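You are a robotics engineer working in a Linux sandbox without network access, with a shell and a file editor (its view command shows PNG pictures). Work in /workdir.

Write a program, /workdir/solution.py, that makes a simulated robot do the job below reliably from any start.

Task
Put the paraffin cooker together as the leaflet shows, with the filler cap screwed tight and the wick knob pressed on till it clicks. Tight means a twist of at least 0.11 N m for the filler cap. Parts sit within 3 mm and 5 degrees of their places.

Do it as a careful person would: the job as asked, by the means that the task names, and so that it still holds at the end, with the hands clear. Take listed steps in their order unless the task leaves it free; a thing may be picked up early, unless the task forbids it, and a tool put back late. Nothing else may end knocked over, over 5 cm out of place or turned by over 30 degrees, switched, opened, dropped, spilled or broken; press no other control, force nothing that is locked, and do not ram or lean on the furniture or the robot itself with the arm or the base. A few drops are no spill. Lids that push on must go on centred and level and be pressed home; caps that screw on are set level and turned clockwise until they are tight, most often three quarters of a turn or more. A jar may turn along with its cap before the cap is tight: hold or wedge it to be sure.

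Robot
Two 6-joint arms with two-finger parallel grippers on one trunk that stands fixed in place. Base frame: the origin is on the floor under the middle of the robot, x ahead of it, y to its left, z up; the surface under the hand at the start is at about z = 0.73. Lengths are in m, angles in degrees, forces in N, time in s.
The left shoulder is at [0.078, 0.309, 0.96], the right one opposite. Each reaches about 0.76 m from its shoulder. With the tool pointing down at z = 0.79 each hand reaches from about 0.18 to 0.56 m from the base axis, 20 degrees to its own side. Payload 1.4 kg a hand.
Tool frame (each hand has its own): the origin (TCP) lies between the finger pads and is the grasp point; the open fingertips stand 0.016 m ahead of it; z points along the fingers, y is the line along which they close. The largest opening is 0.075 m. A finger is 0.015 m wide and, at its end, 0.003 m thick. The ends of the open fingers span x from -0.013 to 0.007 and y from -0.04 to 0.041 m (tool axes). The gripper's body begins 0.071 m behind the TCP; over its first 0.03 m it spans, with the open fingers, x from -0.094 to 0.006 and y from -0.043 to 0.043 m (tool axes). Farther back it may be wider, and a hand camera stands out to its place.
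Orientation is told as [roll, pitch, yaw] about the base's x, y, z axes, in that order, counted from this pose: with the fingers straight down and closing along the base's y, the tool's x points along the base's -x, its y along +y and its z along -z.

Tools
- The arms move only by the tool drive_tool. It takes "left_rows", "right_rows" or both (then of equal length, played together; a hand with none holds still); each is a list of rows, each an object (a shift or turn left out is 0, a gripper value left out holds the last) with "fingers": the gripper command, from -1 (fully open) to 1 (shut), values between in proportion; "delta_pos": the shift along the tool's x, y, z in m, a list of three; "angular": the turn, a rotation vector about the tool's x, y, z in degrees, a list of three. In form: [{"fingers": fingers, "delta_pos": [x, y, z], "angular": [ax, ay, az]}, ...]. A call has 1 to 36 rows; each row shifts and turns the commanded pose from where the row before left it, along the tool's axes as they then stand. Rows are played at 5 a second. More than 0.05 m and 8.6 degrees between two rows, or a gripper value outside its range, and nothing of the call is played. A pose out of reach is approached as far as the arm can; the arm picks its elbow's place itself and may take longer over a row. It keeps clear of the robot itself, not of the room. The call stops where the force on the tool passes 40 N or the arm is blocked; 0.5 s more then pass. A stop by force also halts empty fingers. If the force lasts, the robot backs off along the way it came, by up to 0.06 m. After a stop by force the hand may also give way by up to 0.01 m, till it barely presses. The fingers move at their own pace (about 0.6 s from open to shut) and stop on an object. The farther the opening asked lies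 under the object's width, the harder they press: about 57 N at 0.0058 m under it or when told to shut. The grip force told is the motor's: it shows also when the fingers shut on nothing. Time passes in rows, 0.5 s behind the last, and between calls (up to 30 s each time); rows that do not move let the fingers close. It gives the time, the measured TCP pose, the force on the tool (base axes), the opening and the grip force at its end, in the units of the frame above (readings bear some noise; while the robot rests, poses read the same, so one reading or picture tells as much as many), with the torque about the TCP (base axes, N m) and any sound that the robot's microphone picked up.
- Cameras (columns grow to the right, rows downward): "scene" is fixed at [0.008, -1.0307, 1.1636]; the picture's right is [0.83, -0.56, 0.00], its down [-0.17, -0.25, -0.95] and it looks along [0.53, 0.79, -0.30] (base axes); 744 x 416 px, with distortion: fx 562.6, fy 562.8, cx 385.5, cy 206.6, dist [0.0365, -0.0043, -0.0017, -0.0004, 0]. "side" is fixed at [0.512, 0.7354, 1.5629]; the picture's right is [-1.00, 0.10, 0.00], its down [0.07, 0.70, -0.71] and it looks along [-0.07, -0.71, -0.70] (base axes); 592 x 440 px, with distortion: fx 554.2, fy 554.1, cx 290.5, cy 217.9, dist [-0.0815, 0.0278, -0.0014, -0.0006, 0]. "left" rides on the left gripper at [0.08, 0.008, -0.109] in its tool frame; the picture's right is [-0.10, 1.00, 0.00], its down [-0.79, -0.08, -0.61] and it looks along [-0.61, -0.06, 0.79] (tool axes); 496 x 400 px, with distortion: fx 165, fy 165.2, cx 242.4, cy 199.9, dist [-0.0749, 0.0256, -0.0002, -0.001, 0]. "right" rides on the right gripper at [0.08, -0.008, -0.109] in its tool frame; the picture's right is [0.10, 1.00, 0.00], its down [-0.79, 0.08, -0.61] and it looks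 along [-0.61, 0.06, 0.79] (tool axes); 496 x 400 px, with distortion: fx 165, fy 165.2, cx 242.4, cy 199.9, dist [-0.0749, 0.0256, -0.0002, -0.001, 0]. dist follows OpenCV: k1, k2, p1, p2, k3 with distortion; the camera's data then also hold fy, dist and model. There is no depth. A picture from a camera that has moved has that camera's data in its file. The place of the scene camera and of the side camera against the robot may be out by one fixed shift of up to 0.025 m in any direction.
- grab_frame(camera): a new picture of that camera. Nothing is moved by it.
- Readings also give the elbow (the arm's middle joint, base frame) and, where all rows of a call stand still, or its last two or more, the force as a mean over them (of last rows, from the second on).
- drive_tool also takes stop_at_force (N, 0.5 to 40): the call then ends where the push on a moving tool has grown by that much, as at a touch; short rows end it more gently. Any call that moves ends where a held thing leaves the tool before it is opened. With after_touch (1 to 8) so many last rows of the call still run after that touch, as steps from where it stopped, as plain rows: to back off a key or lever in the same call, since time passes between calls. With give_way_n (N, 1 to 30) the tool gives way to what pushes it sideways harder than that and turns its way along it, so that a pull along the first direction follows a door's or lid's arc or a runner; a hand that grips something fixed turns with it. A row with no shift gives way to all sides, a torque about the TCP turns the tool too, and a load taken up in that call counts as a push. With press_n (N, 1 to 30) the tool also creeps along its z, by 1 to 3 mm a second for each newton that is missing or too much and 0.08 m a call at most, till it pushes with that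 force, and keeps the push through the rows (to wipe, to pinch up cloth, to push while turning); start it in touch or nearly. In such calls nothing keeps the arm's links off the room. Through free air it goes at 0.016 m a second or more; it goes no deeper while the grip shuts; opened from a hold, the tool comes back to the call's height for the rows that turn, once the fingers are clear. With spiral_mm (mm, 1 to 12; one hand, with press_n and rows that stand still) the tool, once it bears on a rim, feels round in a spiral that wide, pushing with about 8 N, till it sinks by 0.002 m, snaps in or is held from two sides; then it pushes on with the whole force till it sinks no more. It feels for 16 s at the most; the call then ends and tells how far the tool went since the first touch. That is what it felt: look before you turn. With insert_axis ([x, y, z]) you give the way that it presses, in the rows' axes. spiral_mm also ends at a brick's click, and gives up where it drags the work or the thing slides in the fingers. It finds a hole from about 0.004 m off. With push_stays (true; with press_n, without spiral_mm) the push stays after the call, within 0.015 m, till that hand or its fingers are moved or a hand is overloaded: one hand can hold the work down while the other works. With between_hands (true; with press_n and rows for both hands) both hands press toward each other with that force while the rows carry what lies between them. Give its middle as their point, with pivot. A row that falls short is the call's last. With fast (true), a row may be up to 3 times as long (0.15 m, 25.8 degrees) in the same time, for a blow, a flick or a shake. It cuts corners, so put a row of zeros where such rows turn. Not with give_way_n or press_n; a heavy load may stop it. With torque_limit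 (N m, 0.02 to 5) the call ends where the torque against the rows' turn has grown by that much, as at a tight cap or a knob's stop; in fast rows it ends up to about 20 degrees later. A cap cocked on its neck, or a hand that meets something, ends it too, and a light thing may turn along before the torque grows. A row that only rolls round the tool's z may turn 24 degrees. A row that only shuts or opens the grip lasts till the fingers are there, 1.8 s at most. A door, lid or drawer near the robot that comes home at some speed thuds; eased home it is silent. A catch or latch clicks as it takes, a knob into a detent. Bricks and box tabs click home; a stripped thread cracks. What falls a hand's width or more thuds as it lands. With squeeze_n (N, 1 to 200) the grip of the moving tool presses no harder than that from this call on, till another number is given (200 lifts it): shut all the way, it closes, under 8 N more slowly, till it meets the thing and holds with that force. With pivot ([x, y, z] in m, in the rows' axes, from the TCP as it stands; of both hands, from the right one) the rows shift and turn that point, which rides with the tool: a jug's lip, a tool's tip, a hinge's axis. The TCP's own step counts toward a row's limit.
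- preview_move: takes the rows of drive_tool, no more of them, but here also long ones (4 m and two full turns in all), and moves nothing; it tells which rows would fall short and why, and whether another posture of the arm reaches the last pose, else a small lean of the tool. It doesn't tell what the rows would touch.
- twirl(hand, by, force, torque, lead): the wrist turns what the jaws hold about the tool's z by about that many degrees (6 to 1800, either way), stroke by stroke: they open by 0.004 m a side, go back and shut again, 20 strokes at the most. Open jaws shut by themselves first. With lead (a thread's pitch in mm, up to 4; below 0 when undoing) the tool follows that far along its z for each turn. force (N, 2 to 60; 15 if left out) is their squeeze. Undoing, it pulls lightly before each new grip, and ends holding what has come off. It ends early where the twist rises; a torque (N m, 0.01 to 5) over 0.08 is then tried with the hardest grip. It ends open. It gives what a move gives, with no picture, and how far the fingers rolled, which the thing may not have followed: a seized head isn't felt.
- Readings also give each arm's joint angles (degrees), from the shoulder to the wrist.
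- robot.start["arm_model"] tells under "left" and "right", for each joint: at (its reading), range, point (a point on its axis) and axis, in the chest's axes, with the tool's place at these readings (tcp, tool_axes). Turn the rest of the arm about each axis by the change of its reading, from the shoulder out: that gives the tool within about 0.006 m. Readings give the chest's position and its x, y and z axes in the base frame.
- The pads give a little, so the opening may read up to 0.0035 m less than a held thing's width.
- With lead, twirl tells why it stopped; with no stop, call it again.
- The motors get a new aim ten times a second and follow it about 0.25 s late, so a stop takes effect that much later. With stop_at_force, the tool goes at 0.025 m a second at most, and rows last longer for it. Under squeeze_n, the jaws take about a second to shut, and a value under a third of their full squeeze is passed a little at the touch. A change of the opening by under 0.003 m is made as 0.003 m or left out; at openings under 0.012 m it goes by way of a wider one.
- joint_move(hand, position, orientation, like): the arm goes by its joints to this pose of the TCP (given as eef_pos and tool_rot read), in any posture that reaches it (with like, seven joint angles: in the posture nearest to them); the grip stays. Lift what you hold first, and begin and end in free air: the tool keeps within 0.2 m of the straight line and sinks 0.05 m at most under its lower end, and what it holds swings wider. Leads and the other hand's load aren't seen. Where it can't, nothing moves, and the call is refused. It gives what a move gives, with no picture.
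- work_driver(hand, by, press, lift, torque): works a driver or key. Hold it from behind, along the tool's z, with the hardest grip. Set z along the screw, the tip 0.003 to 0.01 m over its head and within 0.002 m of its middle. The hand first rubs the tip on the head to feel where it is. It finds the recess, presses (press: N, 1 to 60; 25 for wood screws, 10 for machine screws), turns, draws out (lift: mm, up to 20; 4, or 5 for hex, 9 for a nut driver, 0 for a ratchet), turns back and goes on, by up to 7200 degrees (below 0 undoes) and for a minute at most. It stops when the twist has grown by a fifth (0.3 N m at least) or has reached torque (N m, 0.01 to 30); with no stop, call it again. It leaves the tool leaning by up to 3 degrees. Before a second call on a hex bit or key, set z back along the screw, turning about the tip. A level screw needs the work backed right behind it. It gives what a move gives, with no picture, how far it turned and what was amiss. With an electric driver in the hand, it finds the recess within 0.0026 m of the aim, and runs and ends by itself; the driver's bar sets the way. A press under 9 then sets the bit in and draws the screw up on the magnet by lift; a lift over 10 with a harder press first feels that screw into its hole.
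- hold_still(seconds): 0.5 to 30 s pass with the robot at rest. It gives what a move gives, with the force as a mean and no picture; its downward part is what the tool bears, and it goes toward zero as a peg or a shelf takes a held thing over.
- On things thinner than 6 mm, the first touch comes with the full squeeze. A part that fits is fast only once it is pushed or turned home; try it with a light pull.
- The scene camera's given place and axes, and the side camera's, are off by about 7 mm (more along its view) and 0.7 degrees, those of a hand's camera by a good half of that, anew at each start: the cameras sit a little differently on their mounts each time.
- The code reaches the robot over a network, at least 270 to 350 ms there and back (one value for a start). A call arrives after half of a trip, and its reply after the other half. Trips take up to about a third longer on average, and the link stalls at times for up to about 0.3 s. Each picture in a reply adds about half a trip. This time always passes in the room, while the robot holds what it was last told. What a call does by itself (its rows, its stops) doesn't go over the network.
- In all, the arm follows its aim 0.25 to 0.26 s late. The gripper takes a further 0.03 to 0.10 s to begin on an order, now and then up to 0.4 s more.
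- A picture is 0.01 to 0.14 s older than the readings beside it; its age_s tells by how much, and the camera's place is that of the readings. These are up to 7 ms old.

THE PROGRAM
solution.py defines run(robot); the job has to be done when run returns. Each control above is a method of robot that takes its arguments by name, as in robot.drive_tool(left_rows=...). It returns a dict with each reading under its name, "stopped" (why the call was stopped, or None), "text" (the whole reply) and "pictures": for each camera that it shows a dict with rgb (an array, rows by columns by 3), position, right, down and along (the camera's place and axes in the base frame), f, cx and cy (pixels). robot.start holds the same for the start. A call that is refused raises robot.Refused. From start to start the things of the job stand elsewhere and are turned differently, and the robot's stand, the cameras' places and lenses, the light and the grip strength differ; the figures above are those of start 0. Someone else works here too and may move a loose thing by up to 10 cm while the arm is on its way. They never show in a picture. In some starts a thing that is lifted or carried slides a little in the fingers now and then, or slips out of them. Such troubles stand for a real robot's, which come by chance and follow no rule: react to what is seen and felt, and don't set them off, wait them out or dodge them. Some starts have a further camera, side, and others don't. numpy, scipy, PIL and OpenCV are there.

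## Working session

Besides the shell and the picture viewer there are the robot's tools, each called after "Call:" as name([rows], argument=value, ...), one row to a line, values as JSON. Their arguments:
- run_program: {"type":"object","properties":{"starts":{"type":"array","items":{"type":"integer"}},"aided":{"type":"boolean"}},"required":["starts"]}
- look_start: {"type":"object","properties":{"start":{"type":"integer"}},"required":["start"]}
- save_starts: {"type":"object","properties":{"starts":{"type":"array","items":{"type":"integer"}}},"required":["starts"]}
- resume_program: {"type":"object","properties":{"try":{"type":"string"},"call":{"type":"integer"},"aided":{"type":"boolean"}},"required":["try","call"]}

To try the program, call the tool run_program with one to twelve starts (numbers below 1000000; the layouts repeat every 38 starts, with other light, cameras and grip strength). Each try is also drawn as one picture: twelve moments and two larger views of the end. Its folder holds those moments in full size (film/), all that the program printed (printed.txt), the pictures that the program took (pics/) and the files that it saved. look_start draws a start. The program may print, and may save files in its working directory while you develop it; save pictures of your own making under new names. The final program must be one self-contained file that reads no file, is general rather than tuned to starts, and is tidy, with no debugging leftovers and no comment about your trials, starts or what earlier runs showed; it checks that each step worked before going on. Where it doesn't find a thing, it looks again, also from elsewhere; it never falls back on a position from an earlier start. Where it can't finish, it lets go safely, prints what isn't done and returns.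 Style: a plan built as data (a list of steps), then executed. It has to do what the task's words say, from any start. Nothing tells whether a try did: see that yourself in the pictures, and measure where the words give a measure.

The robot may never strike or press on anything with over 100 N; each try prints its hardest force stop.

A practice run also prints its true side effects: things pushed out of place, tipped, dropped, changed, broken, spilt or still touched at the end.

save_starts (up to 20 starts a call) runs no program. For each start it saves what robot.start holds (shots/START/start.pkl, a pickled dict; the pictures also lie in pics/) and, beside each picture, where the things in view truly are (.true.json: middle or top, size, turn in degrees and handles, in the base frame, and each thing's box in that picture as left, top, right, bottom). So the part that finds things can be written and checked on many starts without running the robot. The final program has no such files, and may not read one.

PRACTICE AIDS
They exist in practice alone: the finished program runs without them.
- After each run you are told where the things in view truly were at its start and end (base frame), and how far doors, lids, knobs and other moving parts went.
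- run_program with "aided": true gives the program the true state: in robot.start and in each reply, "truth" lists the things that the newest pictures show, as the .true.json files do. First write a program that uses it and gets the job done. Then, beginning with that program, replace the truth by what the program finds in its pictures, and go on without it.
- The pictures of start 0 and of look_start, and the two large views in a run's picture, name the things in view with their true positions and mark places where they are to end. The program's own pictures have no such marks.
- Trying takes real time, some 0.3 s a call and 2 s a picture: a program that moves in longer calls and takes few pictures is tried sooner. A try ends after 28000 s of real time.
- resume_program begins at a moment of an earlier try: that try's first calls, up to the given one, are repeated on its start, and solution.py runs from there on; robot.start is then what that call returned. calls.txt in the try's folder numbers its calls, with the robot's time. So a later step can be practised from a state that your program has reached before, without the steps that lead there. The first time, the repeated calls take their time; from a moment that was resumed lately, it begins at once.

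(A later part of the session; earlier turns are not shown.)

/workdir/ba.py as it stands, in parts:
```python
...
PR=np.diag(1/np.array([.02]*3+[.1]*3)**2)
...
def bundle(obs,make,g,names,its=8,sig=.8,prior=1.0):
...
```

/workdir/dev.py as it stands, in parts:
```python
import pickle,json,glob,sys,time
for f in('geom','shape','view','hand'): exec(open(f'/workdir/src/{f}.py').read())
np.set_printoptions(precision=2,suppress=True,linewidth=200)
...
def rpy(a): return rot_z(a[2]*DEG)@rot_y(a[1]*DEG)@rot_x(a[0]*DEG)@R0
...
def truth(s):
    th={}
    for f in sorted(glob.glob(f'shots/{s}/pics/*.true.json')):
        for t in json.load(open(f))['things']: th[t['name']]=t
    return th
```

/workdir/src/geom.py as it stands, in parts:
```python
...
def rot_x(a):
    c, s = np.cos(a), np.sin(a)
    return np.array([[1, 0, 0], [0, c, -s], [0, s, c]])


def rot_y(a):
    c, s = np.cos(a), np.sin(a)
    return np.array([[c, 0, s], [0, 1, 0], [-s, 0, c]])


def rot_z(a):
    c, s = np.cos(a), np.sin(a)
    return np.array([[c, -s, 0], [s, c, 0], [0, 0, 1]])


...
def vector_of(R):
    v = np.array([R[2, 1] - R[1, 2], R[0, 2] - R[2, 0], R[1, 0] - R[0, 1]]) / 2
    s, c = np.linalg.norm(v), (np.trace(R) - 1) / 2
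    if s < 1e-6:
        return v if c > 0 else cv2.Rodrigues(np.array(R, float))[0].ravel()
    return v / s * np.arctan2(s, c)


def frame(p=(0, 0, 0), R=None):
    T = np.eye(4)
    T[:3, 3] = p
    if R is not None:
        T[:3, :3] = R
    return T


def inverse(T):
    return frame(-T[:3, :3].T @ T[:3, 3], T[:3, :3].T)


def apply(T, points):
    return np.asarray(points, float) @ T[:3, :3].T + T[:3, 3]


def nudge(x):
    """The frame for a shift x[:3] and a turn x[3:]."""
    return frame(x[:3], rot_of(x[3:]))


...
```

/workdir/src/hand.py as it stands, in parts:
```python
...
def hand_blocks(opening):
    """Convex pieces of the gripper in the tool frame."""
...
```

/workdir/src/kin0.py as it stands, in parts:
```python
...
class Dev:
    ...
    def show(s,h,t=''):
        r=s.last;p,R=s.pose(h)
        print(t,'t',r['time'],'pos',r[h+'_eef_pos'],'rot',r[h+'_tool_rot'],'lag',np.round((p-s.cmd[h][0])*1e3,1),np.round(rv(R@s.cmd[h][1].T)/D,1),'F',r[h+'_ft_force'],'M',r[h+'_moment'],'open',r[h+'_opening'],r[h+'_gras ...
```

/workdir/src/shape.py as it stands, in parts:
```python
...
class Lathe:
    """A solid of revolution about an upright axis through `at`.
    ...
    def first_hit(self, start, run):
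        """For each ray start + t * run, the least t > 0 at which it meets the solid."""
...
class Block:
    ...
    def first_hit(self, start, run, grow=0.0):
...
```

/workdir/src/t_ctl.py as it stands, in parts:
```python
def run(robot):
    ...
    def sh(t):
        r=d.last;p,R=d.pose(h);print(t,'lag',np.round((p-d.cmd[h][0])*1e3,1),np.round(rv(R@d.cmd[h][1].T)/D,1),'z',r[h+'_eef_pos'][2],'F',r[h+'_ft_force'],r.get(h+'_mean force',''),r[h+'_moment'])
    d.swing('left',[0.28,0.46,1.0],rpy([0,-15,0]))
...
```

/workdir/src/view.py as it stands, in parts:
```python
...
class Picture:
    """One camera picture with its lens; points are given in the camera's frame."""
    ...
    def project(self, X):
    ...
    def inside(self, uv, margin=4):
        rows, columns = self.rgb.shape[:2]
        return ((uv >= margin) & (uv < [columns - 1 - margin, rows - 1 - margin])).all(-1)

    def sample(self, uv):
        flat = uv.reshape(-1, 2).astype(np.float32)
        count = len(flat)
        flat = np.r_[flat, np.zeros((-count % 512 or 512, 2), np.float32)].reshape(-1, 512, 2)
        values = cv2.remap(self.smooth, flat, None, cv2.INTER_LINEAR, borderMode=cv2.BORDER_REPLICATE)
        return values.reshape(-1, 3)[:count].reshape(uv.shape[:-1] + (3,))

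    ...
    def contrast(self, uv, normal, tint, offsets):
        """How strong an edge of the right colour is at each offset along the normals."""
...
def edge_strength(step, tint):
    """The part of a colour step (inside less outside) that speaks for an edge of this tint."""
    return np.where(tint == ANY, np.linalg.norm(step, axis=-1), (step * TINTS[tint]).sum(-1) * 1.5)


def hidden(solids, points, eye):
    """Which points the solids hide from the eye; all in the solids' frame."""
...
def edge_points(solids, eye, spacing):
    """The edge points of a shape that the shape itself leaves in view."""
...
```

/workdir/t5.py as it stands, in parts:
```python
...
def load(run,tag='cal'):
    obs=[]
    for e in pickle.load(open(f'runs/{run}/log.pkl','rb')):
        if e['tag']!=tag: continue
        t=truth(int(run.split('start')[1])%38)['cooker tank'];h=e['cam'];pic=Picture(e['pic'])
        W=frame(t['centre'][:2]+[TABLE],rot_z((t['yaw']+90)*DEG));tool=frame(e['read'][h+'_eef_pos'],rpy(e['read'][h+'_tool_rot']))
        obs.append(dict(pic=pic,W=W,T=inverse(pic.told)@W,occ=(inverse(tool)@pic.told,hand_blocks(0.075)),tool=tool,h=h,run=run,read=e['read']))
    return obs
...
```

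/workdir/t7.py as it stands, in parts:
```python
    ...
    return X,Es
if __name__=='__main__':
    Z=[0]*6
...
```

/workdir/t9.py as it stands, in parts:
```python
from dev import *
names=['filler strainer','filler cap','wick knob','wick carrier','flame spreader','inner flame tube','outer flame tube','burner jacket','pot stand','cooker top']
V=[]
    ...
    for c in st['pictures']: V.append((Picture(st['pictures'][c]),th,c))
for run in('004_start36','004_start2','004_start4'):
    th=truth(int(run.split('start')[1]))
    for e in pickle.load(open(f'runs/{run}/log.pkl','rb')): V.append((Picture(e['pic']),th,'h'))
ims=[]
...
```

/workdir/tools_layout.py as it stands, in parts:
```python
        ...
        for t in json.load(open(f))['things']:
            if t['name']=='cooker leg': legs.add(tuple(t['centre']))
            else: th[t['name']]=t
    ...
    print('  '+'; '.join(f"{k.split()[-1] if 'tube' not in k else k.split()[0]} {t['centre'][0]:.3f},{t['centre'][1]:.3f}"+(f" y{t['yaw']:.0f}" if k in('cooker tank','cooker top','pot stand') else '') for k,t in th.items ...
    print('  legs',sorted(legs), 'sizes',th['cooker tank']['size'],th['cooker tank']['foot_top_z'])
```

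View /workdir/v/a.png

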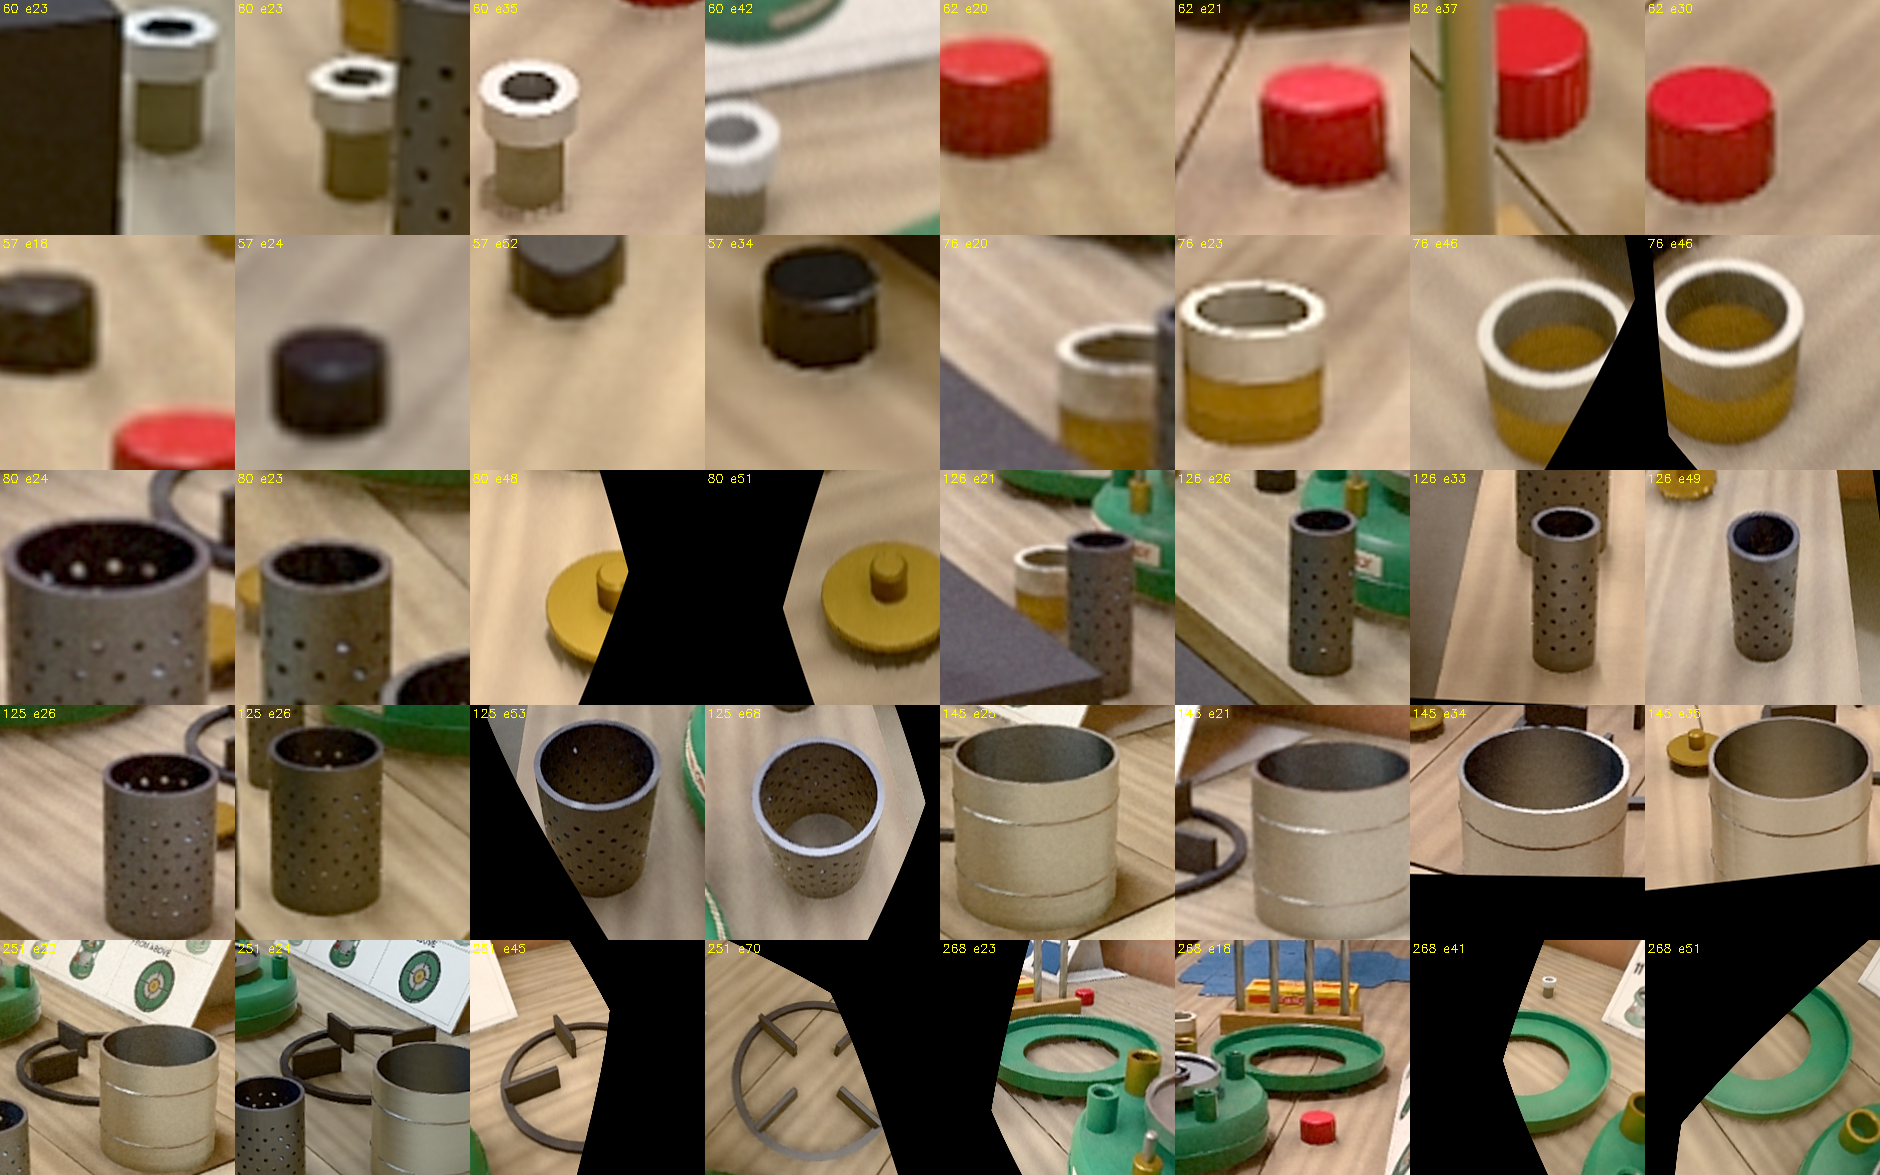

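```bash
cd /workdir; cat > src/arm.py <<'E'
# --------------------------------------------------------------------------- the arms

UPPER, FORE, LINK, NOSE, OFFSET, BEND = 0.264, 0.2523, 0.074, 0.1664, 0.044, 13.76 * DEG
DOWN = np.diag([-1.0, 1.0, -1.0])
LOWEST = np.array([-140, -80, 19, -87, -85, -116]) * DEG
HIGHEST = np.array([140, 115, 172, 87, 85, 116]) * DEG


def attitude(yaw, lean):
    """The tool's axes, fingers closing on a level line and leaning away from the camera."""
    return rot_z(yaw) @ rot_y(-lean) @ DOWN


class Arm:
    """Kinematics of one arm, and its errors as the tracker has estimated them.

    `errors` holds the joints' offsets (6), the base's shift and turn (6), the give of four joints
    under their load (4), the camera's seat (6) and what is left over in the present pose (6).
    """

    SPREAD = np.r_[np.array([1.5, 1.2, 1.2, 2.5, 2.0, 1.5]) * DEG, 0.008, 0.008, 0.004,
                   np.array([0.7, 1.0, 1.2]) * DEG, np.array([0.1, 0.2, 0.5, 0.3]) * DEG,
                   0.002, 0.002, 0.006, np.full(3, 0.6 * DEG), np.full(3, 0.0006), np.full(3, 0.2 * DEG)]
    SEAT, REST = slice(16, 22), slice(22, 28)

    def __init__(self, name):
        self.name = name
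        self.side = 1 if name == 'left' else -1
        self.base = np.array([0.06, 0.3 * self.side, 0.96])
        self.errors = np.zeros(28)
        self.errors[12:16] = np.array([0.03, 0.12, 0.5, 0.3]) * DEG
        self.slots = self.mount = self.reading = self.seen_at = None
        self.opening = 0.075

    def chain(self, q):
        """The tool's frame and the places of shoulder, elbow and the two wrist joints."""
        A = rot_z(q[0])
        joints = [self.base + 0.02 * A[:, 0]]
        for a, length in ((q[1], UPPER), (q[1] + q[2] - BEND, FORE), (q[1] + q[2] + q[3], LINK)):
            joints.append(joints[-1] + length * (np.sin(a) * A[:, 0] + np.cos(a) * UP))
        R = A @ rot_y(q[1] + q[2] + q[3] - np.pi) @ rot_x(q[4]) @ DOWN @ rot_z(q[5])
        return frame(joints[-1] + NOSE * R[:, 2] + OFFSET * R[:, 0], R), np.array(joints)

    def solve(self, T):
        """Joint angles for a tool frame, and their least room to a limit (below 0: out of reach)."""
        R = T[:3, :3]
        w = T[:3, 3] - NOSE * R[:, 2] - OFFSET * R[:, 0] - self.base
        bearing = np.arctan2(w[1], w[0])
        local = rot_z(-bearing) @ R
        sway = np.arcsin(np.clip(local[1, 2], -1, 1))
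        pitch = np.arctan2(local[0, 2], local[2, 2]) % (2 * np.pi)
        M = (rot_y(pitch - np.pi) @ rot_x(sway) @ DOWN).T @ local
        r, z = np.hypot(w[0], w[1]) - 0.02 - LINK * np.sin(pitch), w[2] - LINK * np.cos(pitch)
        cosine = (r * r + z * z - UPPER ** 2 - FORE ** 2) / (2 * UPPER * FORE)
        fold = np.arccos(np.clip(cosine, -1, 1))
        lift = np.arctan2(r, z) - np.arctan2(FORE * np.sin(fold), UPPER + FORE * np.cos(fold))
        q = np.array([bearing, lift, fold + BEND, pitch - lift - fold - BEND, sway, np.arctan2(M[1, 0], M[0, 0])])
        return q, min((q - LOWEST).min(), (HIGHEST - q).min()) - max(abs(cosine) - 1, 0)

    def actual(self, reading, errors=None):
        """Where the tool truly is when it reads so."""
        e = self.errors if errors is None else errors
        q = self.solve(reading)[0]
        tool, joints = self.chain(q)
        centres = np.r_[(joints[:-1] + joints[1:]) / 2, [joints[3], apply(tool, (-0.04, 0, -0.09))]]
        weights = -9.81 * np.array([1.5, 1.0, 0.45, 0.4, 0.7])[:, None] * UP
        across = rot_z(q[0])[:, 1]
        axes = (across, across, across, rot_z(q[0]) @ rot_y(q[1] + q[2] + q[3] - np.pi)[:, 0])
        load = np.array([np.cross(centres[j:] - joints[j], weights[j:]).sum(0) @ axes[j] for j in range(4)])
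        bent = q + e[:6] + np.r_[0, e[12:16] * (load - [8.0, 5.0, 0.4, 0.0]), 0]
        base = frame(self.base) @ nudge(e[6:12]) @ frame(-self.base)
        return base @ self.chain(bent)[0] @ inverse(tool) @ reading @ nudge(e[self.REST])

    def reading_for(self, T):
        """What the tool has to read in order to be truly at T."""
        reading = T
        for _ in range(3):
            reading = reading @ inverse(self.actual(reading)) @ T
        return reading

    @property
    def tool(self):
        return self.actual(self.reading)

    @property
    def eye(self):
        """The camera's frame in the tool's."""
        return self.mount @ nudge(self.errors[self.SEAT])


E
cat > src/track.py <<'E'
# --------------------------------------------------------------------------- tracking

def adjoint(T):
    R, (x, y, z) = T[:3, :3], T[:3, 3]
    return np.block([[R, np.array([[0, -z, y], [z, 0, -x], [-y, x, 0]]) @ R], [np.zeros((3, 3)), R]])


def twist(T):
    return np.r_[T[:3, 3], vector_of(T[:3, :3])]


def spread_of(sideways, upward, tilt, turn):
    """Standard deviations of a pose, from mm and degrees."""
    return np.array([sideways * MM, sideways * MM, upward * MM, tilt * DEG, tilt * DEG, turn * DEG])


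class Thing:
    """A rigid thing; its pose is told in its parent: an arm's tool, another thing, or the base."""

    def __init__(self, name, kind):
        self.name, self.kind = name, kind
        self.parent = self.pose = self.slots = None

    @property
    def world(self):
        if self.parent is None:
            return self.pose
        return (self.parent.tool if isinstance(self.parent, Arm) else self.parent.world) @ self.pose

    @property
    def place(self):
        return self.world[:3, 3]


class Shot:
    """A hand camera's picture with the readings that go with it."""

    def __init__(self, arm, data):
        self.arm, self.picture = arm, Picture(data)
        self.reading, self.opening = arm.reading, arm.opening
        self.blocks = hand_blocks(arm.opening)
        if arm.mount is None:
            arm.mount = inverse(arm.reading) @ self.picture.told

    @property
    def camera(self):
        return self.arm.actual(self.reading) @ self.arm.eye

    def blocked(self, X, grow=0.003):
        """Which points (camera frame) are out of the picture or behind the gripper."""
        out = ~self.picture.inside(self.picture.project(X), 5) | (X[:, 2] < 0.42 * np.linalg.norm(X, axis=1))
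        eye = self.arm.eye
        points = apply(eye, X)
        near = np.flatnonzero(~out & (points[:, 0] - eye[0, 3] < -0.45 * (points[:, 2] - eye[2, 3])))
        for block in self.blocks if len(near) else ():
            out[near] |= block.first_hit(points[near], eye[:3, 3] - points[near], grow) < 1
        return out


class Fit:
    """How a shape's edges sit in one picture: a correction to its pose, and how well they agree."""

    def __init__(self, shift, information=None, pull=None, quality=0.0, count=0):
        self.shift, self.information, self.pull = shift, information, pull
        self.quality, self.count = quality, count


def edge_offsets(picture, uv, normal, tint, width):
    """How far along its normal each edge point finds its edge, and how surely."""
    reach = max(2, round(2.5 * width))
    offsets = np.arange(-reach, reach + 0.01, 0.5)
    strength = picture.contrast(uv, normal, tint, offsets)
    a, b, c = strength[:, :-2], strength[:, 1:-1], strength[:, 2:]
    peak = np.where((b > a) & (b >= c) & (b > 5), b, 0)
    place = offsets[1:-1] + np.clip(0.25 * (a - c) / np.minimum(a - 2 * b + c, -1e-6), -0.3, 0.3)
    weight = peak / (peak + 15) * np.exp(-place ** 2 / (2 * width ** 2)) * peak / (peak.max(1, keepdims=True) + 1e-6)
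    total = weight.sum(1)
    return (weight * place).sum(1) / (total + 1e-9), total / (total + 0.25)


def fit_edges(picture, pose, points_for, prior, middle):
    """Moves a pose (camera frame) onto the picture's edges, as far as its covariance allows."""
    def in_picture(E, T):
        X = apply(T, E[:, :3])
        uv, normal = picture.across(X, E[:, 3:6] @ T[:3, :3].T, E[:, 6:9] @ T[:3, :3].T)
        return X, uv, normal

    def motion(P, T):
        ways = np.concatenate([np.tile(np.eye(3), (len(P), 1, 1)), np.cross(np.eye(3)[None], P[:, None])], 1)
        X = apply(T, P)
        return (picture.project(X[:, None] + 1e-5 * ways @ T[:3, :3].T) - picture.project(X)[:, None]) / 1e-5

    shift = np.zeros(6)
    E = points_for(pose)
    if len(E) < 10:
        return Fit(shift, count=len(E))
    G = motion(np.array([middle]), pose)[0].T
    wander = G @ prior @ G.T
    sigma = np.sqrt(np.linalg.eigvalsh(wander)[1])
    left = prior
    if sigma > 0.9:
        steps = np.arange(-1, 1.01, 1 / np.clip(np.ceil(3.5 * sigma), 4, 24)) * min(3.5 * sigma, 36)
        moves = np.stack(np.meshgrid(steps, steps), -1).reshape(-1, 2)
        some = E[::len(E) // 120 + 1]
        _, uv, normal = in_picture(some, pose)
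        at = uv + moves[:, None]
        strength = edge_strength(picture.sample(at - 1.3 * normal) - picture.sample(at + 1.3 * normal),
                                 some[None, :, 9].astype(int))
        cost = (moves @ np.linalg.inv(wander + np.eye(2)) * moves).sum(1)
        gain = prior @ G.T @ np.linalg.inv(wander + 0.05 * np.eye(2))
        shift = gain @ moves[np.argmax((strength / (np.abs(strength) + 25)).mean(1) - 0.006 * cost)]
        left = prior - gain @ G @ prior
    ways = motion(E[:, :3], pose)
    width = np.clip(np.sqrt(np.einsum('nik,ij,njk->n', ways, left, ways).mean()), 1.3, 4.0)
    stiffness = np.linalg.inv(prior)
    widths = np.r_[np.geomspace(width, 0.8, int(4 + 2 * width)), 0.8, 0.8]
    for i, width in enumerate(widths):
        T = pose @ nudge(shift)
        if i % 4 == 0:
            E = points_for(T)
            if len(E) < 10:
                return Fit(shift, count=len(E))
        _, uv, normal = in_picture(E, T)
        offset, weight = edge_offsets(picture, uv, normal, E[:, 9].astype(int), width)
        # Blur swells or shrinks an outline as a whole, so that is fitted along with the pose.
        J = np.c_[(motion(E[:, :3], T) * normal[:, None]).sum(-1), np.ones(len(E))]
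        H, g = J.T @ (J * weight[:, None]), J.T @ (weight * offset)
        swell = H[6, 6] + 1 / 0.15 ** 2
        information = H[:6, :6] - np.outer(H[:6, 6], H[:6, 6]) / swell
        pull = g[:6] - H[:6, 6] * g[6] / swell + information @ shift
        shift = np.linalg.solve(information + stiffness, pull)
    return Fit(shift, information, pull, weight.mean(), len(E))


class Tracker:
    """A Kalman filter over the arms' errors and the poses of the things."""

    def __init__(self, arms, things):
        self.arms, self.things = arms, things
        used = 0
        for item in [*arms, *things]:
            size = 28 if isinstance(item, Arm) else 6
            item.slots = slice(used, used + size)
            used += size
        self.cov = np.zeros((used, used))
        for arm in arms:
            self.reset(arm.slots, Arm.SPREAD)

    def reset(self, slots, spread):
        self.cov[slots, :] = 0
        self.cov[:, slots] = 0
        self.cov[slots, slots] = np.diag(spread ** 2)

    def put(self, thing, parent, pose, spread):
        thing.parent, thing.pose = parent, pose
        self.reset(thing.slots, spread)

    def loosen(self, thing, spread, about=(0, 0, 0)):
        A = adjoint(frame(about))
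        self.cov[thing.slots, thing.slots] += A @ np.diag(spread ** 2) @ A.T

    def known(self):
        return [thing for thing in self.things if thing.pose is not None]

    def arrive(self, arm):
        """Forgets the arm's leftover error, the more the farther it has moved."""
        if arm.seen_at is not None:
            moved = twist(inverse(arm.seen_at) @ arm.reading)
            keep = np.exp(-np.linalg.norm(moved[:3]) / 0.12 - np.linalg.norm(moved[3:]) / 0.4) * 0.97
            rest = slice(arm.slots.stop - 6, arm.slots.stop)
            arm.errors[Arm.REST] *= keep
            self.cov[rest, :] *= keep
            self.cov[:, rest] *= keep
            self.cov[rest, rest] += np.diag(Arm.SPREAD[Arm.REST] ** 2) * (1 - keep ** 2)
        arm.seen_at = arm.reading

    def sensitivity(self, item):
        """How the state moves a tool or a thing, in its own frame."""
        J = np.zeros((6, len(self.cov)))
        if isinstance(item, Arm):
            back = inverse(item.tool)
            for k in range(16):
                errors = item.errors.copy()
                errors[k] += 1e-5
                J[:, item.slots.start + k] = twist(back @ item.actual(item.reading, errors)) / 1e-5
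            J[:, item.slots.stop - 6:item.slots.stop] = np.eye(6)
            return J
        if item.parent is not None:
            J += adjoint(inverse(item.pose)) @ self.sensitivity(item.parent)
        J[:, item.slots] += np.eye(6)
        return J

    def correct(self, J, information, pull):
        """Takes in a measurement of J @ state, given by its information and information * value."""
        PJ = self.cov @ J.T
        gain = PJ @ np.linalg.inv(np.eye(len(J)) + information @ J @ PJ)
        step = gain @ pull
        self.cov = self.cov - gain @ information @ PJ.T
        self.cov = (self.cov + self.cov.T) / 2
        for arm in self.arms:
            arm.errors = arm.errors + step[arm.slots]
        for thing in self.known():
            thing.pose = thing.pose @ nudge(step[thing.slots])

    def reparent(self, thing, parent):
        """Leaves a thing where it is but lets it go with another parent from now on."""
        world, J = thing.world, self.sensitivity(thing)
        thing.parent, thing.pose = parent, np.eye(4)
        thing.pose = inverse(thing.world) @ world
        if parent is not None:
            J -= adjoint(inverse(thing.pose)) @ self.sensitivity(parent)
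        A = np.eye(len(self.cov))
        A[thing.slots] = J
        self.cov = A @ self.cov @ A.T

    def covered(self, camera, X, but):
        """Which points (camera frame) lie behind other things."""
        out = np.zeros(len(X), bool)
        for other in self.known():
            if other is not but:
                T = inverse(other.world) @ camera
                points, eye = apply(T, X), T[:3, 3]
                run = eye - points
                t = np.clip(((other.kind.middle - points) * run).sum(1) / (run * run).sum(1), 0, 1)
                near = np.linalg.norm(points + t[:, None] * run - other.kind.middle, axis=1) < other.kind.size
                if near.any():
                    out[near] |= hidden(other.kind.solids, points[near] + 0.003 * run[near], eye)
        return out

    def points_in_view(self, shot, thing, pose, camera):
        eye = inverse(pose)[:3, 3]
        E = edge_points(thing.kind.solids, eye, 2.5 * np.linalg.norm(eye - thing.kind.middle) / shot.picture.focal[0])
        E = E[~shot.blocked(apply(pose, E[:, :3]), 0.001 if thing.parent is shot.arm else 0.003)]
        return E[~self.covered(camera, apply(pose, E[:, :3] + 0.4 * MM * E[:, 6:9]), thing)]

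    def measure(self, shot, thing, slack=None):
        """Fits a thing to a picture without changing the state."""
        arm, camera = shot.arm, shot.camera
        pose = inverse(camera) @ thing.world
        seen = adjoint(inverse(arm.eye)) @ self.sensitivity(arm)
        seen[:, arm.slots.start + 16:arm.slots.start + 22] += np.eye(6)
        J = self.sensitivity(thing) - adjoint(inverse(pose)) @ seen
        A = adjoint(frame(thing.kind.middle))
        floor = A @ np.diag(spread_of(0.12, 0.2, 0.15, 0.15) ** 2) @ A.T
        prior = J @ self.cov @ J.T + floor + (0 if slack is None else A @ np.diag(slack ** 2) @ A.T)
        fit = fit_edges(shot.picture, pose, lambda T: self.points_in_view(shot, thing, T, camera),
                        prior, thing.kind.middle)
        fit.J, fit.floor = J, floor
        fit.surprise = np.sqrt(fit.shift @ np.linalg.solve(prior, fit.shift))
        return fit

    def accept(self, fit):
        blunt = np.linalg.inv(np.eye(6) + fit.information @ fit.floor)
        self.correct(fit.J, blunt @ fit.information, blunt @ fit.pull)


E
cat > dev2.py <<'E'
from ba import *
for f in('arm','track'): exec(open(f'/workdir/src/{f}.py').read())
from types import SimpleNamespace as NS
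class Kind:
    def __init__(s,solids,r,h): s.solids=solids;s.middle=np.array([0,0,h/2*MM]);s.size=np.hypot(r,h/2)*MM*1.05
def tube(ri,ro,h,tint): return [Lathe([(ri,0),(ro,0),(ro,h),(ri,h),(ri,0)],'.Scc.',tint)]
MK={}
def mk(name,r,h,**g):
    def deco(f): MK[name]=(lambda g:f(NS(**g)),r,h,g)
    return deco
@mk('cooker tank',98,88,r0=88,r1=95.5,z1=6,r2=98,z2=19,r3=97,z3=41,r4=93,z4=51.5,z5=53,zd0=64.5,rd=54.9,zd=75,rdi=52,zf=68,rw=26.5,zw=74,rwi=23.6,rbi=17.8,zb0=72.5,rb=14.4,zb=81.5,rn=12.3,zn=79,rni=9.2,yn=77,rp0=6.8,zp0=70.5,rp=2.6,zp=86,xp=77,rs=9.6,zs=75.3,rsi=6.4,a=56.6)
def _(g):
    S=[Lathe([(0,0),(g.r0,0),(g.r1,g.z1),(g.r2,g.z2),(g.r3,g.z3),(g.r4,g.z4),(50,g.z5),(50,g.zd0)],'..ssss..',GREEN),
       Lathe([(50,g.zd0),(g.rd,g.zd0),(g.rd,g.zd),(g.rdi,g.zd),(g.rdi,g.zf),(g.rw,g.zf),(g.rw,g.zw),(g.rwi,g.zw),(g.rwi,52),(g.rbi,52),(g.rbi,g.zb0),(g.rb,g.zb0),(g.rb,g.zb),(0,g.zb)],'..c....c..c.s.'),
       Lathe([(g.rn,50),(g.rn,g.zn),(g.rni,g.zn),(g.rni,50)],'|cc.',ANY,(0,g.yn)),
       Lathe([(g.rp0,50),(g.rp0,g.zp0),(g.rp,g.zp0),(g.rp,g.zp),(0,g.zp)],'|c|s.',ANY,(-g.xp,0))]
    for sx in(-1,1):
        for sy in(-1,1): S.append(Lathe([(g.rs,50),(g.rs,g.zs),(g.rsi,g.zs),(g.rsi,50)],'|cc.',ANY,(sx*g.a,sy*g.a)))
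    return S
@mk('cooker top',99,28,ri=55,z0=12,ro=99,h=28,rr=96,zp=15)
def _(g): return [Lathe([(g.ri,g.z0),(g.ro,g.z0),(g.ro,g.h),(g.rr,g.h),(g.rr,g.zp),(g.ri,g.zp),(g.ri,g.z0)],'sSs..s.',GREEN)]
@mk('filler strainer',12,32,rb=8.5,z0=22,ro=12,h=32,ri=7)
def _(g): return [Lathe([(0,0),(g.rb,0),(g.rb,g.z0),(g.ro,g.z0),(g.ro,g.h),(g.ri,g.h),(g.ri,3),(0,3)],'.S.Scc..')]
@mk('filler cap',17,23,ro=17,h=23,z0=0)
def _(g): return [Lathe([(0,g.z0),(g.ro,g.z0),(g.ro,g.h),(0,g.h)],'.Ss.',RED)]
@mk('wick knob',15,19,ro=15,h=19,z0=0)
def _(g): return [Lathe([(0,g.z0),(g.ro,g.z0),(g.ro,g.h),(0,g.h)],'.Ss.')]
@mk('wick carrier',22.5,38,ro=22.5,ri=18,h=38,z0=0,zw=25)
def _(g): return [Lathe([(g.ri,g.z0),(g.ro,g.z0),(g.ro,g.zw),(g.ro,g.h),(g.ri,g.h),(g.ri,g.z0)],'.SCcc.')]
@mk('flame spreader',24,27,ro=24,z0=9,z1=12,rk=5.5,h=27)
def _(g): return [Lathe([(0,0),(13,0),(13,g.z0),(g.ro,g.z0),(g.ro,g.z1),(g.rk,g.z1),(g.rk,g.h),(0,g.h)],'...ss|c.')]
@mk('inner flame tube',18,85,ro=18,ri=15,h=85,z0=0)
def _(g): return [Lathe([(g.ri,g.z0),(g.ro,g.z0),(g.ro,g.h),(g.ri,g.h),(g.ri,g.z0)],'.Scc.')]
@mk('outer flame tube',30,84,ro=30,ri=27,h=84,z0=0)
def _(g): return [Lathe([(g.ri,g.z0),(g.ro,g.z0),(g.ro,g.h),(g.ri,g.h),(g.ri,g.z0)],'.Scc.')]
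@mk('burner jacket',50,94,ro=49.5,ri=47,h=94,z0=0)
def _(g): return [Lathe([(g.ri,g.z0),(g.ro,g.z0),(g.ro,g.h),(g.ri,g.h),(g.ri,g.z0)],'.Scc.')]
@mk('pot stand',92.5,30,ro=92.5,ri=85.5,h=7,z0=0)
def _(g): return [Lathe([(g.ri,g.z0),(g.ro,g.z0),(g.ro,g.h),(g.ri,g.h),(g.ri,g.z0)],'ssss.',DARK)]+[box((38,-2,7),(92,2,30),k*np.pi/2,DARK) for k in range(4)]
@mk('cooker leg',6,125,ro=6,h=125)
def _(g): return [Lathe([(0,0),(g.ro,0),(g.ro,30),(g.ro,g.h),(0,g.h)],'..|s.')]
import os
if os.path.exists('v/geo.pkl'):
    for k,g in pickle.load(open('v/geo.pkl','rb')).items(): MK[k][3].update({a:b for a,b in g.items() if a in MK[k][3]})
def kinds(): return {k:Kind(f(g),r,h) for k,(f,r,h,g) in MK.items()}
def replay(run,tags=('cal','leaf','open'),verbose=False):
    L=[e for e in pickle.load(open(f'runs/{run}/log.pkl','rb')) if e['tag'] in tags];s=int(run.split('start')[1])%38
    K=kinds();T=[];seen=set()
    for f in glob.glob(f'shots/{s}/pics/*.true.json'):
        for t in json.load(open(f))['things']:
            key=(t['name'],tuple(t['centre']))
            if t['name'] in K and key not in seen: seen.add(key);th=Thing(t['name'],K[t['name']]);th.t=t;T.append(th)
    T.sort(key=lambda t:list(K).index(t.name))
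    arms={h:Arm(h) for h in('left','right')};tr=Tracker(list(arms.values()),T);out=[]
    for ps in range(2):
        for a in arms.values(): tr.reset(a.slots,Arm.SPREAD*(1 if ps==0 else .5))
        for th in T: tr.put(th,None,frame(th.t['centre'][:2]+[th.t['foot_top_z'][0]],rot_z((th.t['yaw']+90)*DEG)),spread_of(.3,.1,.05,.3))
        for e in L:
            a=arms[e['cam']];h=e['cam'];a.reading=frame(e['read'][h+'_eef_pos'],rpy(e['read'][h+'_tool_rot']));a.opening=e['read'][h+'_opening'];tr.arrive(a)
            sh=Shot(a,e['pic']);qs=[]
            for th in T[:2 if ps==0 else None]:
                if np.linalg.norm(th.place-sh.camera[:3,3])>0.42: continue
                f=tr.measure(sh,th)
                if f.count>20 and f.quality>.35 and f.surprise<5: tr.accept(f)
                if f.count>20: qs.append((th,f.quality,f.surprise))
            if verbose and ps: print(h,' '.join(f'{t.name.split()[-1][:4]}:{q:.2f}/{s:.1f}' for t,q,s in qs))
            if ps: out.append(dict(pic=sh.picture,cam=sh.camera,eye=a.eye,h=h,opening=a.opening,tag=e['tag'],things=[(t.name,t.world,q) for t,q,s in qs],rest=a.errors[Arm.REST].copy(),errors=a.errors.copy(),run=run))
    for h,a in arms.items(): print(run,h,'off',a.errors[:6]/DEG,'base',a.errors[6:9]/MM,a.errors[9:12]/DEG,'k',a.errors[12:16]/DEG,'seat',a.errors[16:19]/MM,a.errors[19:22]/DEG)
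    R=np.array([o['rest'] for o in out]);print('rest',R[:,:3].std(0)/MM,R[:,3:].std(0)/DEG)
    return out
def refine_geo(obs,names=None,fixed=(),its=5):
    geo={}
    for k,(f,r,h,g) in MK.items():
        if names and k not in names: geo[k]=g;continue
        O=[dict(pic=o['pic'],T=inverse(o['cam'])@W,occ=(o['eye'],hand_blocks(o['opening'])),PR=np.diag(1/np.array([.0004]*3+[.002]*3)**2)*10) for o in obs for n,W,q in o['things'] if n==k and q>.4]
        O.sort(key=lambda o:np.linalg.norm(o['T'][:3,3]));O=O[:60]
        print(k,len(O),end=' ')
        geo[k]=bundle(O,f,dict(g),[a for a in g if a not in fixed],its,.9,2) if O else g;MK[k][3].update(geo[k])
    pickle.dump(geo,open('v/geo.pkl','wb'))
if __name__=='__main__':
    t=time.time();obs=sum([replay(r,verbose=False) for r in('004_start36','004_start2','004_start4')],[]);print(time.time()-t)
    refine_geo(obs,fixed=('z5','zf','rw','rdi','r0'))
E
time python3 dev2.py
```

```text
Traceback (most recent call last):
  File "/workdir/dev2.py", line 20, in <module>
    @mk('cooker top',99,28,ri=55,z0=12,ro=99,h=28,rr=96,zp=15)
     ~~^^^^^^^^^^^^^^^^^^^^^^^^^^^^^^^^^^^^^^^^^^^^^^^^^^^^^^^
TypeError: mk() got multiple values for argument 'h'

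real	0m0.758s
user	0m0.744s
sys	0m0.098s
```

```bash
cd /workdir; sed -i 's/def mk(name,r,h,\*\*g)/def mk(name,r,h,\/,**g)/' dev2.py; export OMP_NUM_THREADS=1; time python3 dev2.py
```

```text
004_start36 left off [-0.12  1.2  -0.49 -2.16  1.85 -0.81] base [-11.15   0.25  -1.14] [ 0.17 -1.36 -0.4 ] k [0.05 0.27 0.36 0.54] seat [-1.08  3.33  1.34] [-0.39  0.4   0.21]
004_start36 right off [ 0.27  0.7   0.44  3.36 -1.25 -1.7 ] base [15.48  1.67  0.3 ] [-0.28 -0.61  0.16] k [0.02 0.31 0.52 0.39] seat [-0.2   0.66 -1.36] [-0.07  0.25 -0.09]
rest [0.38 0.35 0.32] [0.12 0.14 0.11]
004_start2 left off [-0.08  0.08  0.37 -1.    0.26 -1.36] base [-3.49  1.64 -0.29] [ 0.11 -0.4   0.01] k [0.02 0.12 0.13 0.67] seat [ 3.54  2.87 -8.48] [ 0.17  0.47 -0.71]
004_start2 right off [-0.25  0.6   0.19  1.03  0.88  0.17] base [ 4.37 -1.74 -0.24] [-0.23 -0.49 -0.01] k [-0.01  0.06  0.49  0.59] seat [-0.39  2.19 -6.97] [-0.5  -0.06  0.34]
rest [0.42 0.27 0.34] [0.08 0.11 0.1 ]
004_start4 left off [ 0.47  0.39 -0.54 -3.84 -1.61  1.91] base [-22.    -2.47  -1.44] [ 0.45 -0.48  0.49] k [0.01 0.09 0.3  0.58] seat [-2.38  3.55 -0.06] [-0.59 -0.    1.01]
004_start4 right off [-0.11  0.48 -0.24 -1.96  1.11  0.41] base [-10.73  -2.83  -0.7 ] [-0.   -0.67  0.04] k [ 0.   -0.03  0.49  0.42] seat [ 1.14 -2.05 10.8 ] [ 0.03  0.05 -0.06]
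rest [0.28 0.32 0.26] [0.1  0.11 0.1 ]
30.801754474639893
cooker tank 60 q 0.669291012183639 {'r1': 95.8, 'z1': 6.0, 'r2': 99.2, 'z2': 22.0, 'r3': 97.3, 'z3': 41.6, 'r4': 92.7, 'z4': 51.4, 'zd0': 64.5, 'rd': 54.8, 'zd': 74.8, 'zw': 73.5, 'rwi': 23.6, 'rbi': 17.9, 'zb0': 72.2, 'rb': 13.2, 'zb': 82.7, 'rn': 12.4, 'zn': 78.4, 'rni': 9.4, 'yn': 76.8, 'rp0': 6.6, 'zp0': 70.3, 'rp': 2.2, 'zp': 86.0, 'xp': 76.9, 'rs': 9.6, 'zs': 75.0, 'rsi': 6.3, 'a': 56.5}
cooker top 46 q 0.6094132276056221 {'ri': 55.7, 'z0': 11.6, 'ro': 98.3, 'h': 29.0, 'rr': 96.0, 'zp': 15.1}
filler strainer 25 q 0.6581200472900585 {'rb': 8.2, 'z0': 22.1, 'ro': 11.9, 'h': 31.9, 'ri': 6.5}
filler cap 0 wick knob 0 wick carrier 60 q 0.6903921094042773 {'ro': 22.7, 'ri': 18.2, 'h': 38.4, 'z0': 0.7, 'zw': 22.8}
flame spreader 46 q 0.6649768034645358 {'ro': 23.5, 'z0': 10.4, 'z1': 12.4, 'rk': 5.9, 'h': 26.2}
inner flame tube 22 q 0.7024222883946276 {'ro': 17.8, 'ri': 14.6, 'h': 85.0, 'z0': -0.0}
outer flame tube 47 q 0.6898508885697531 {'ro': 29.9, 'ri': 26.8, 'h': 84.1, 'z0': 0.1}
burner jacket 7 q 0.6380527085543036 {'ro': 49.4, 'ri': 49.2, 'h': 93.4, 'z0': -0.6}
pot stand 50 q 0.5619917559086175 {'ro': 92.5, 'ri': 84.0, 'h': 7.1, 'z0': 0.6}
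cooker leg 0 
real	0m51.331s
user	0m49.186s
sys	0m0.934s
```

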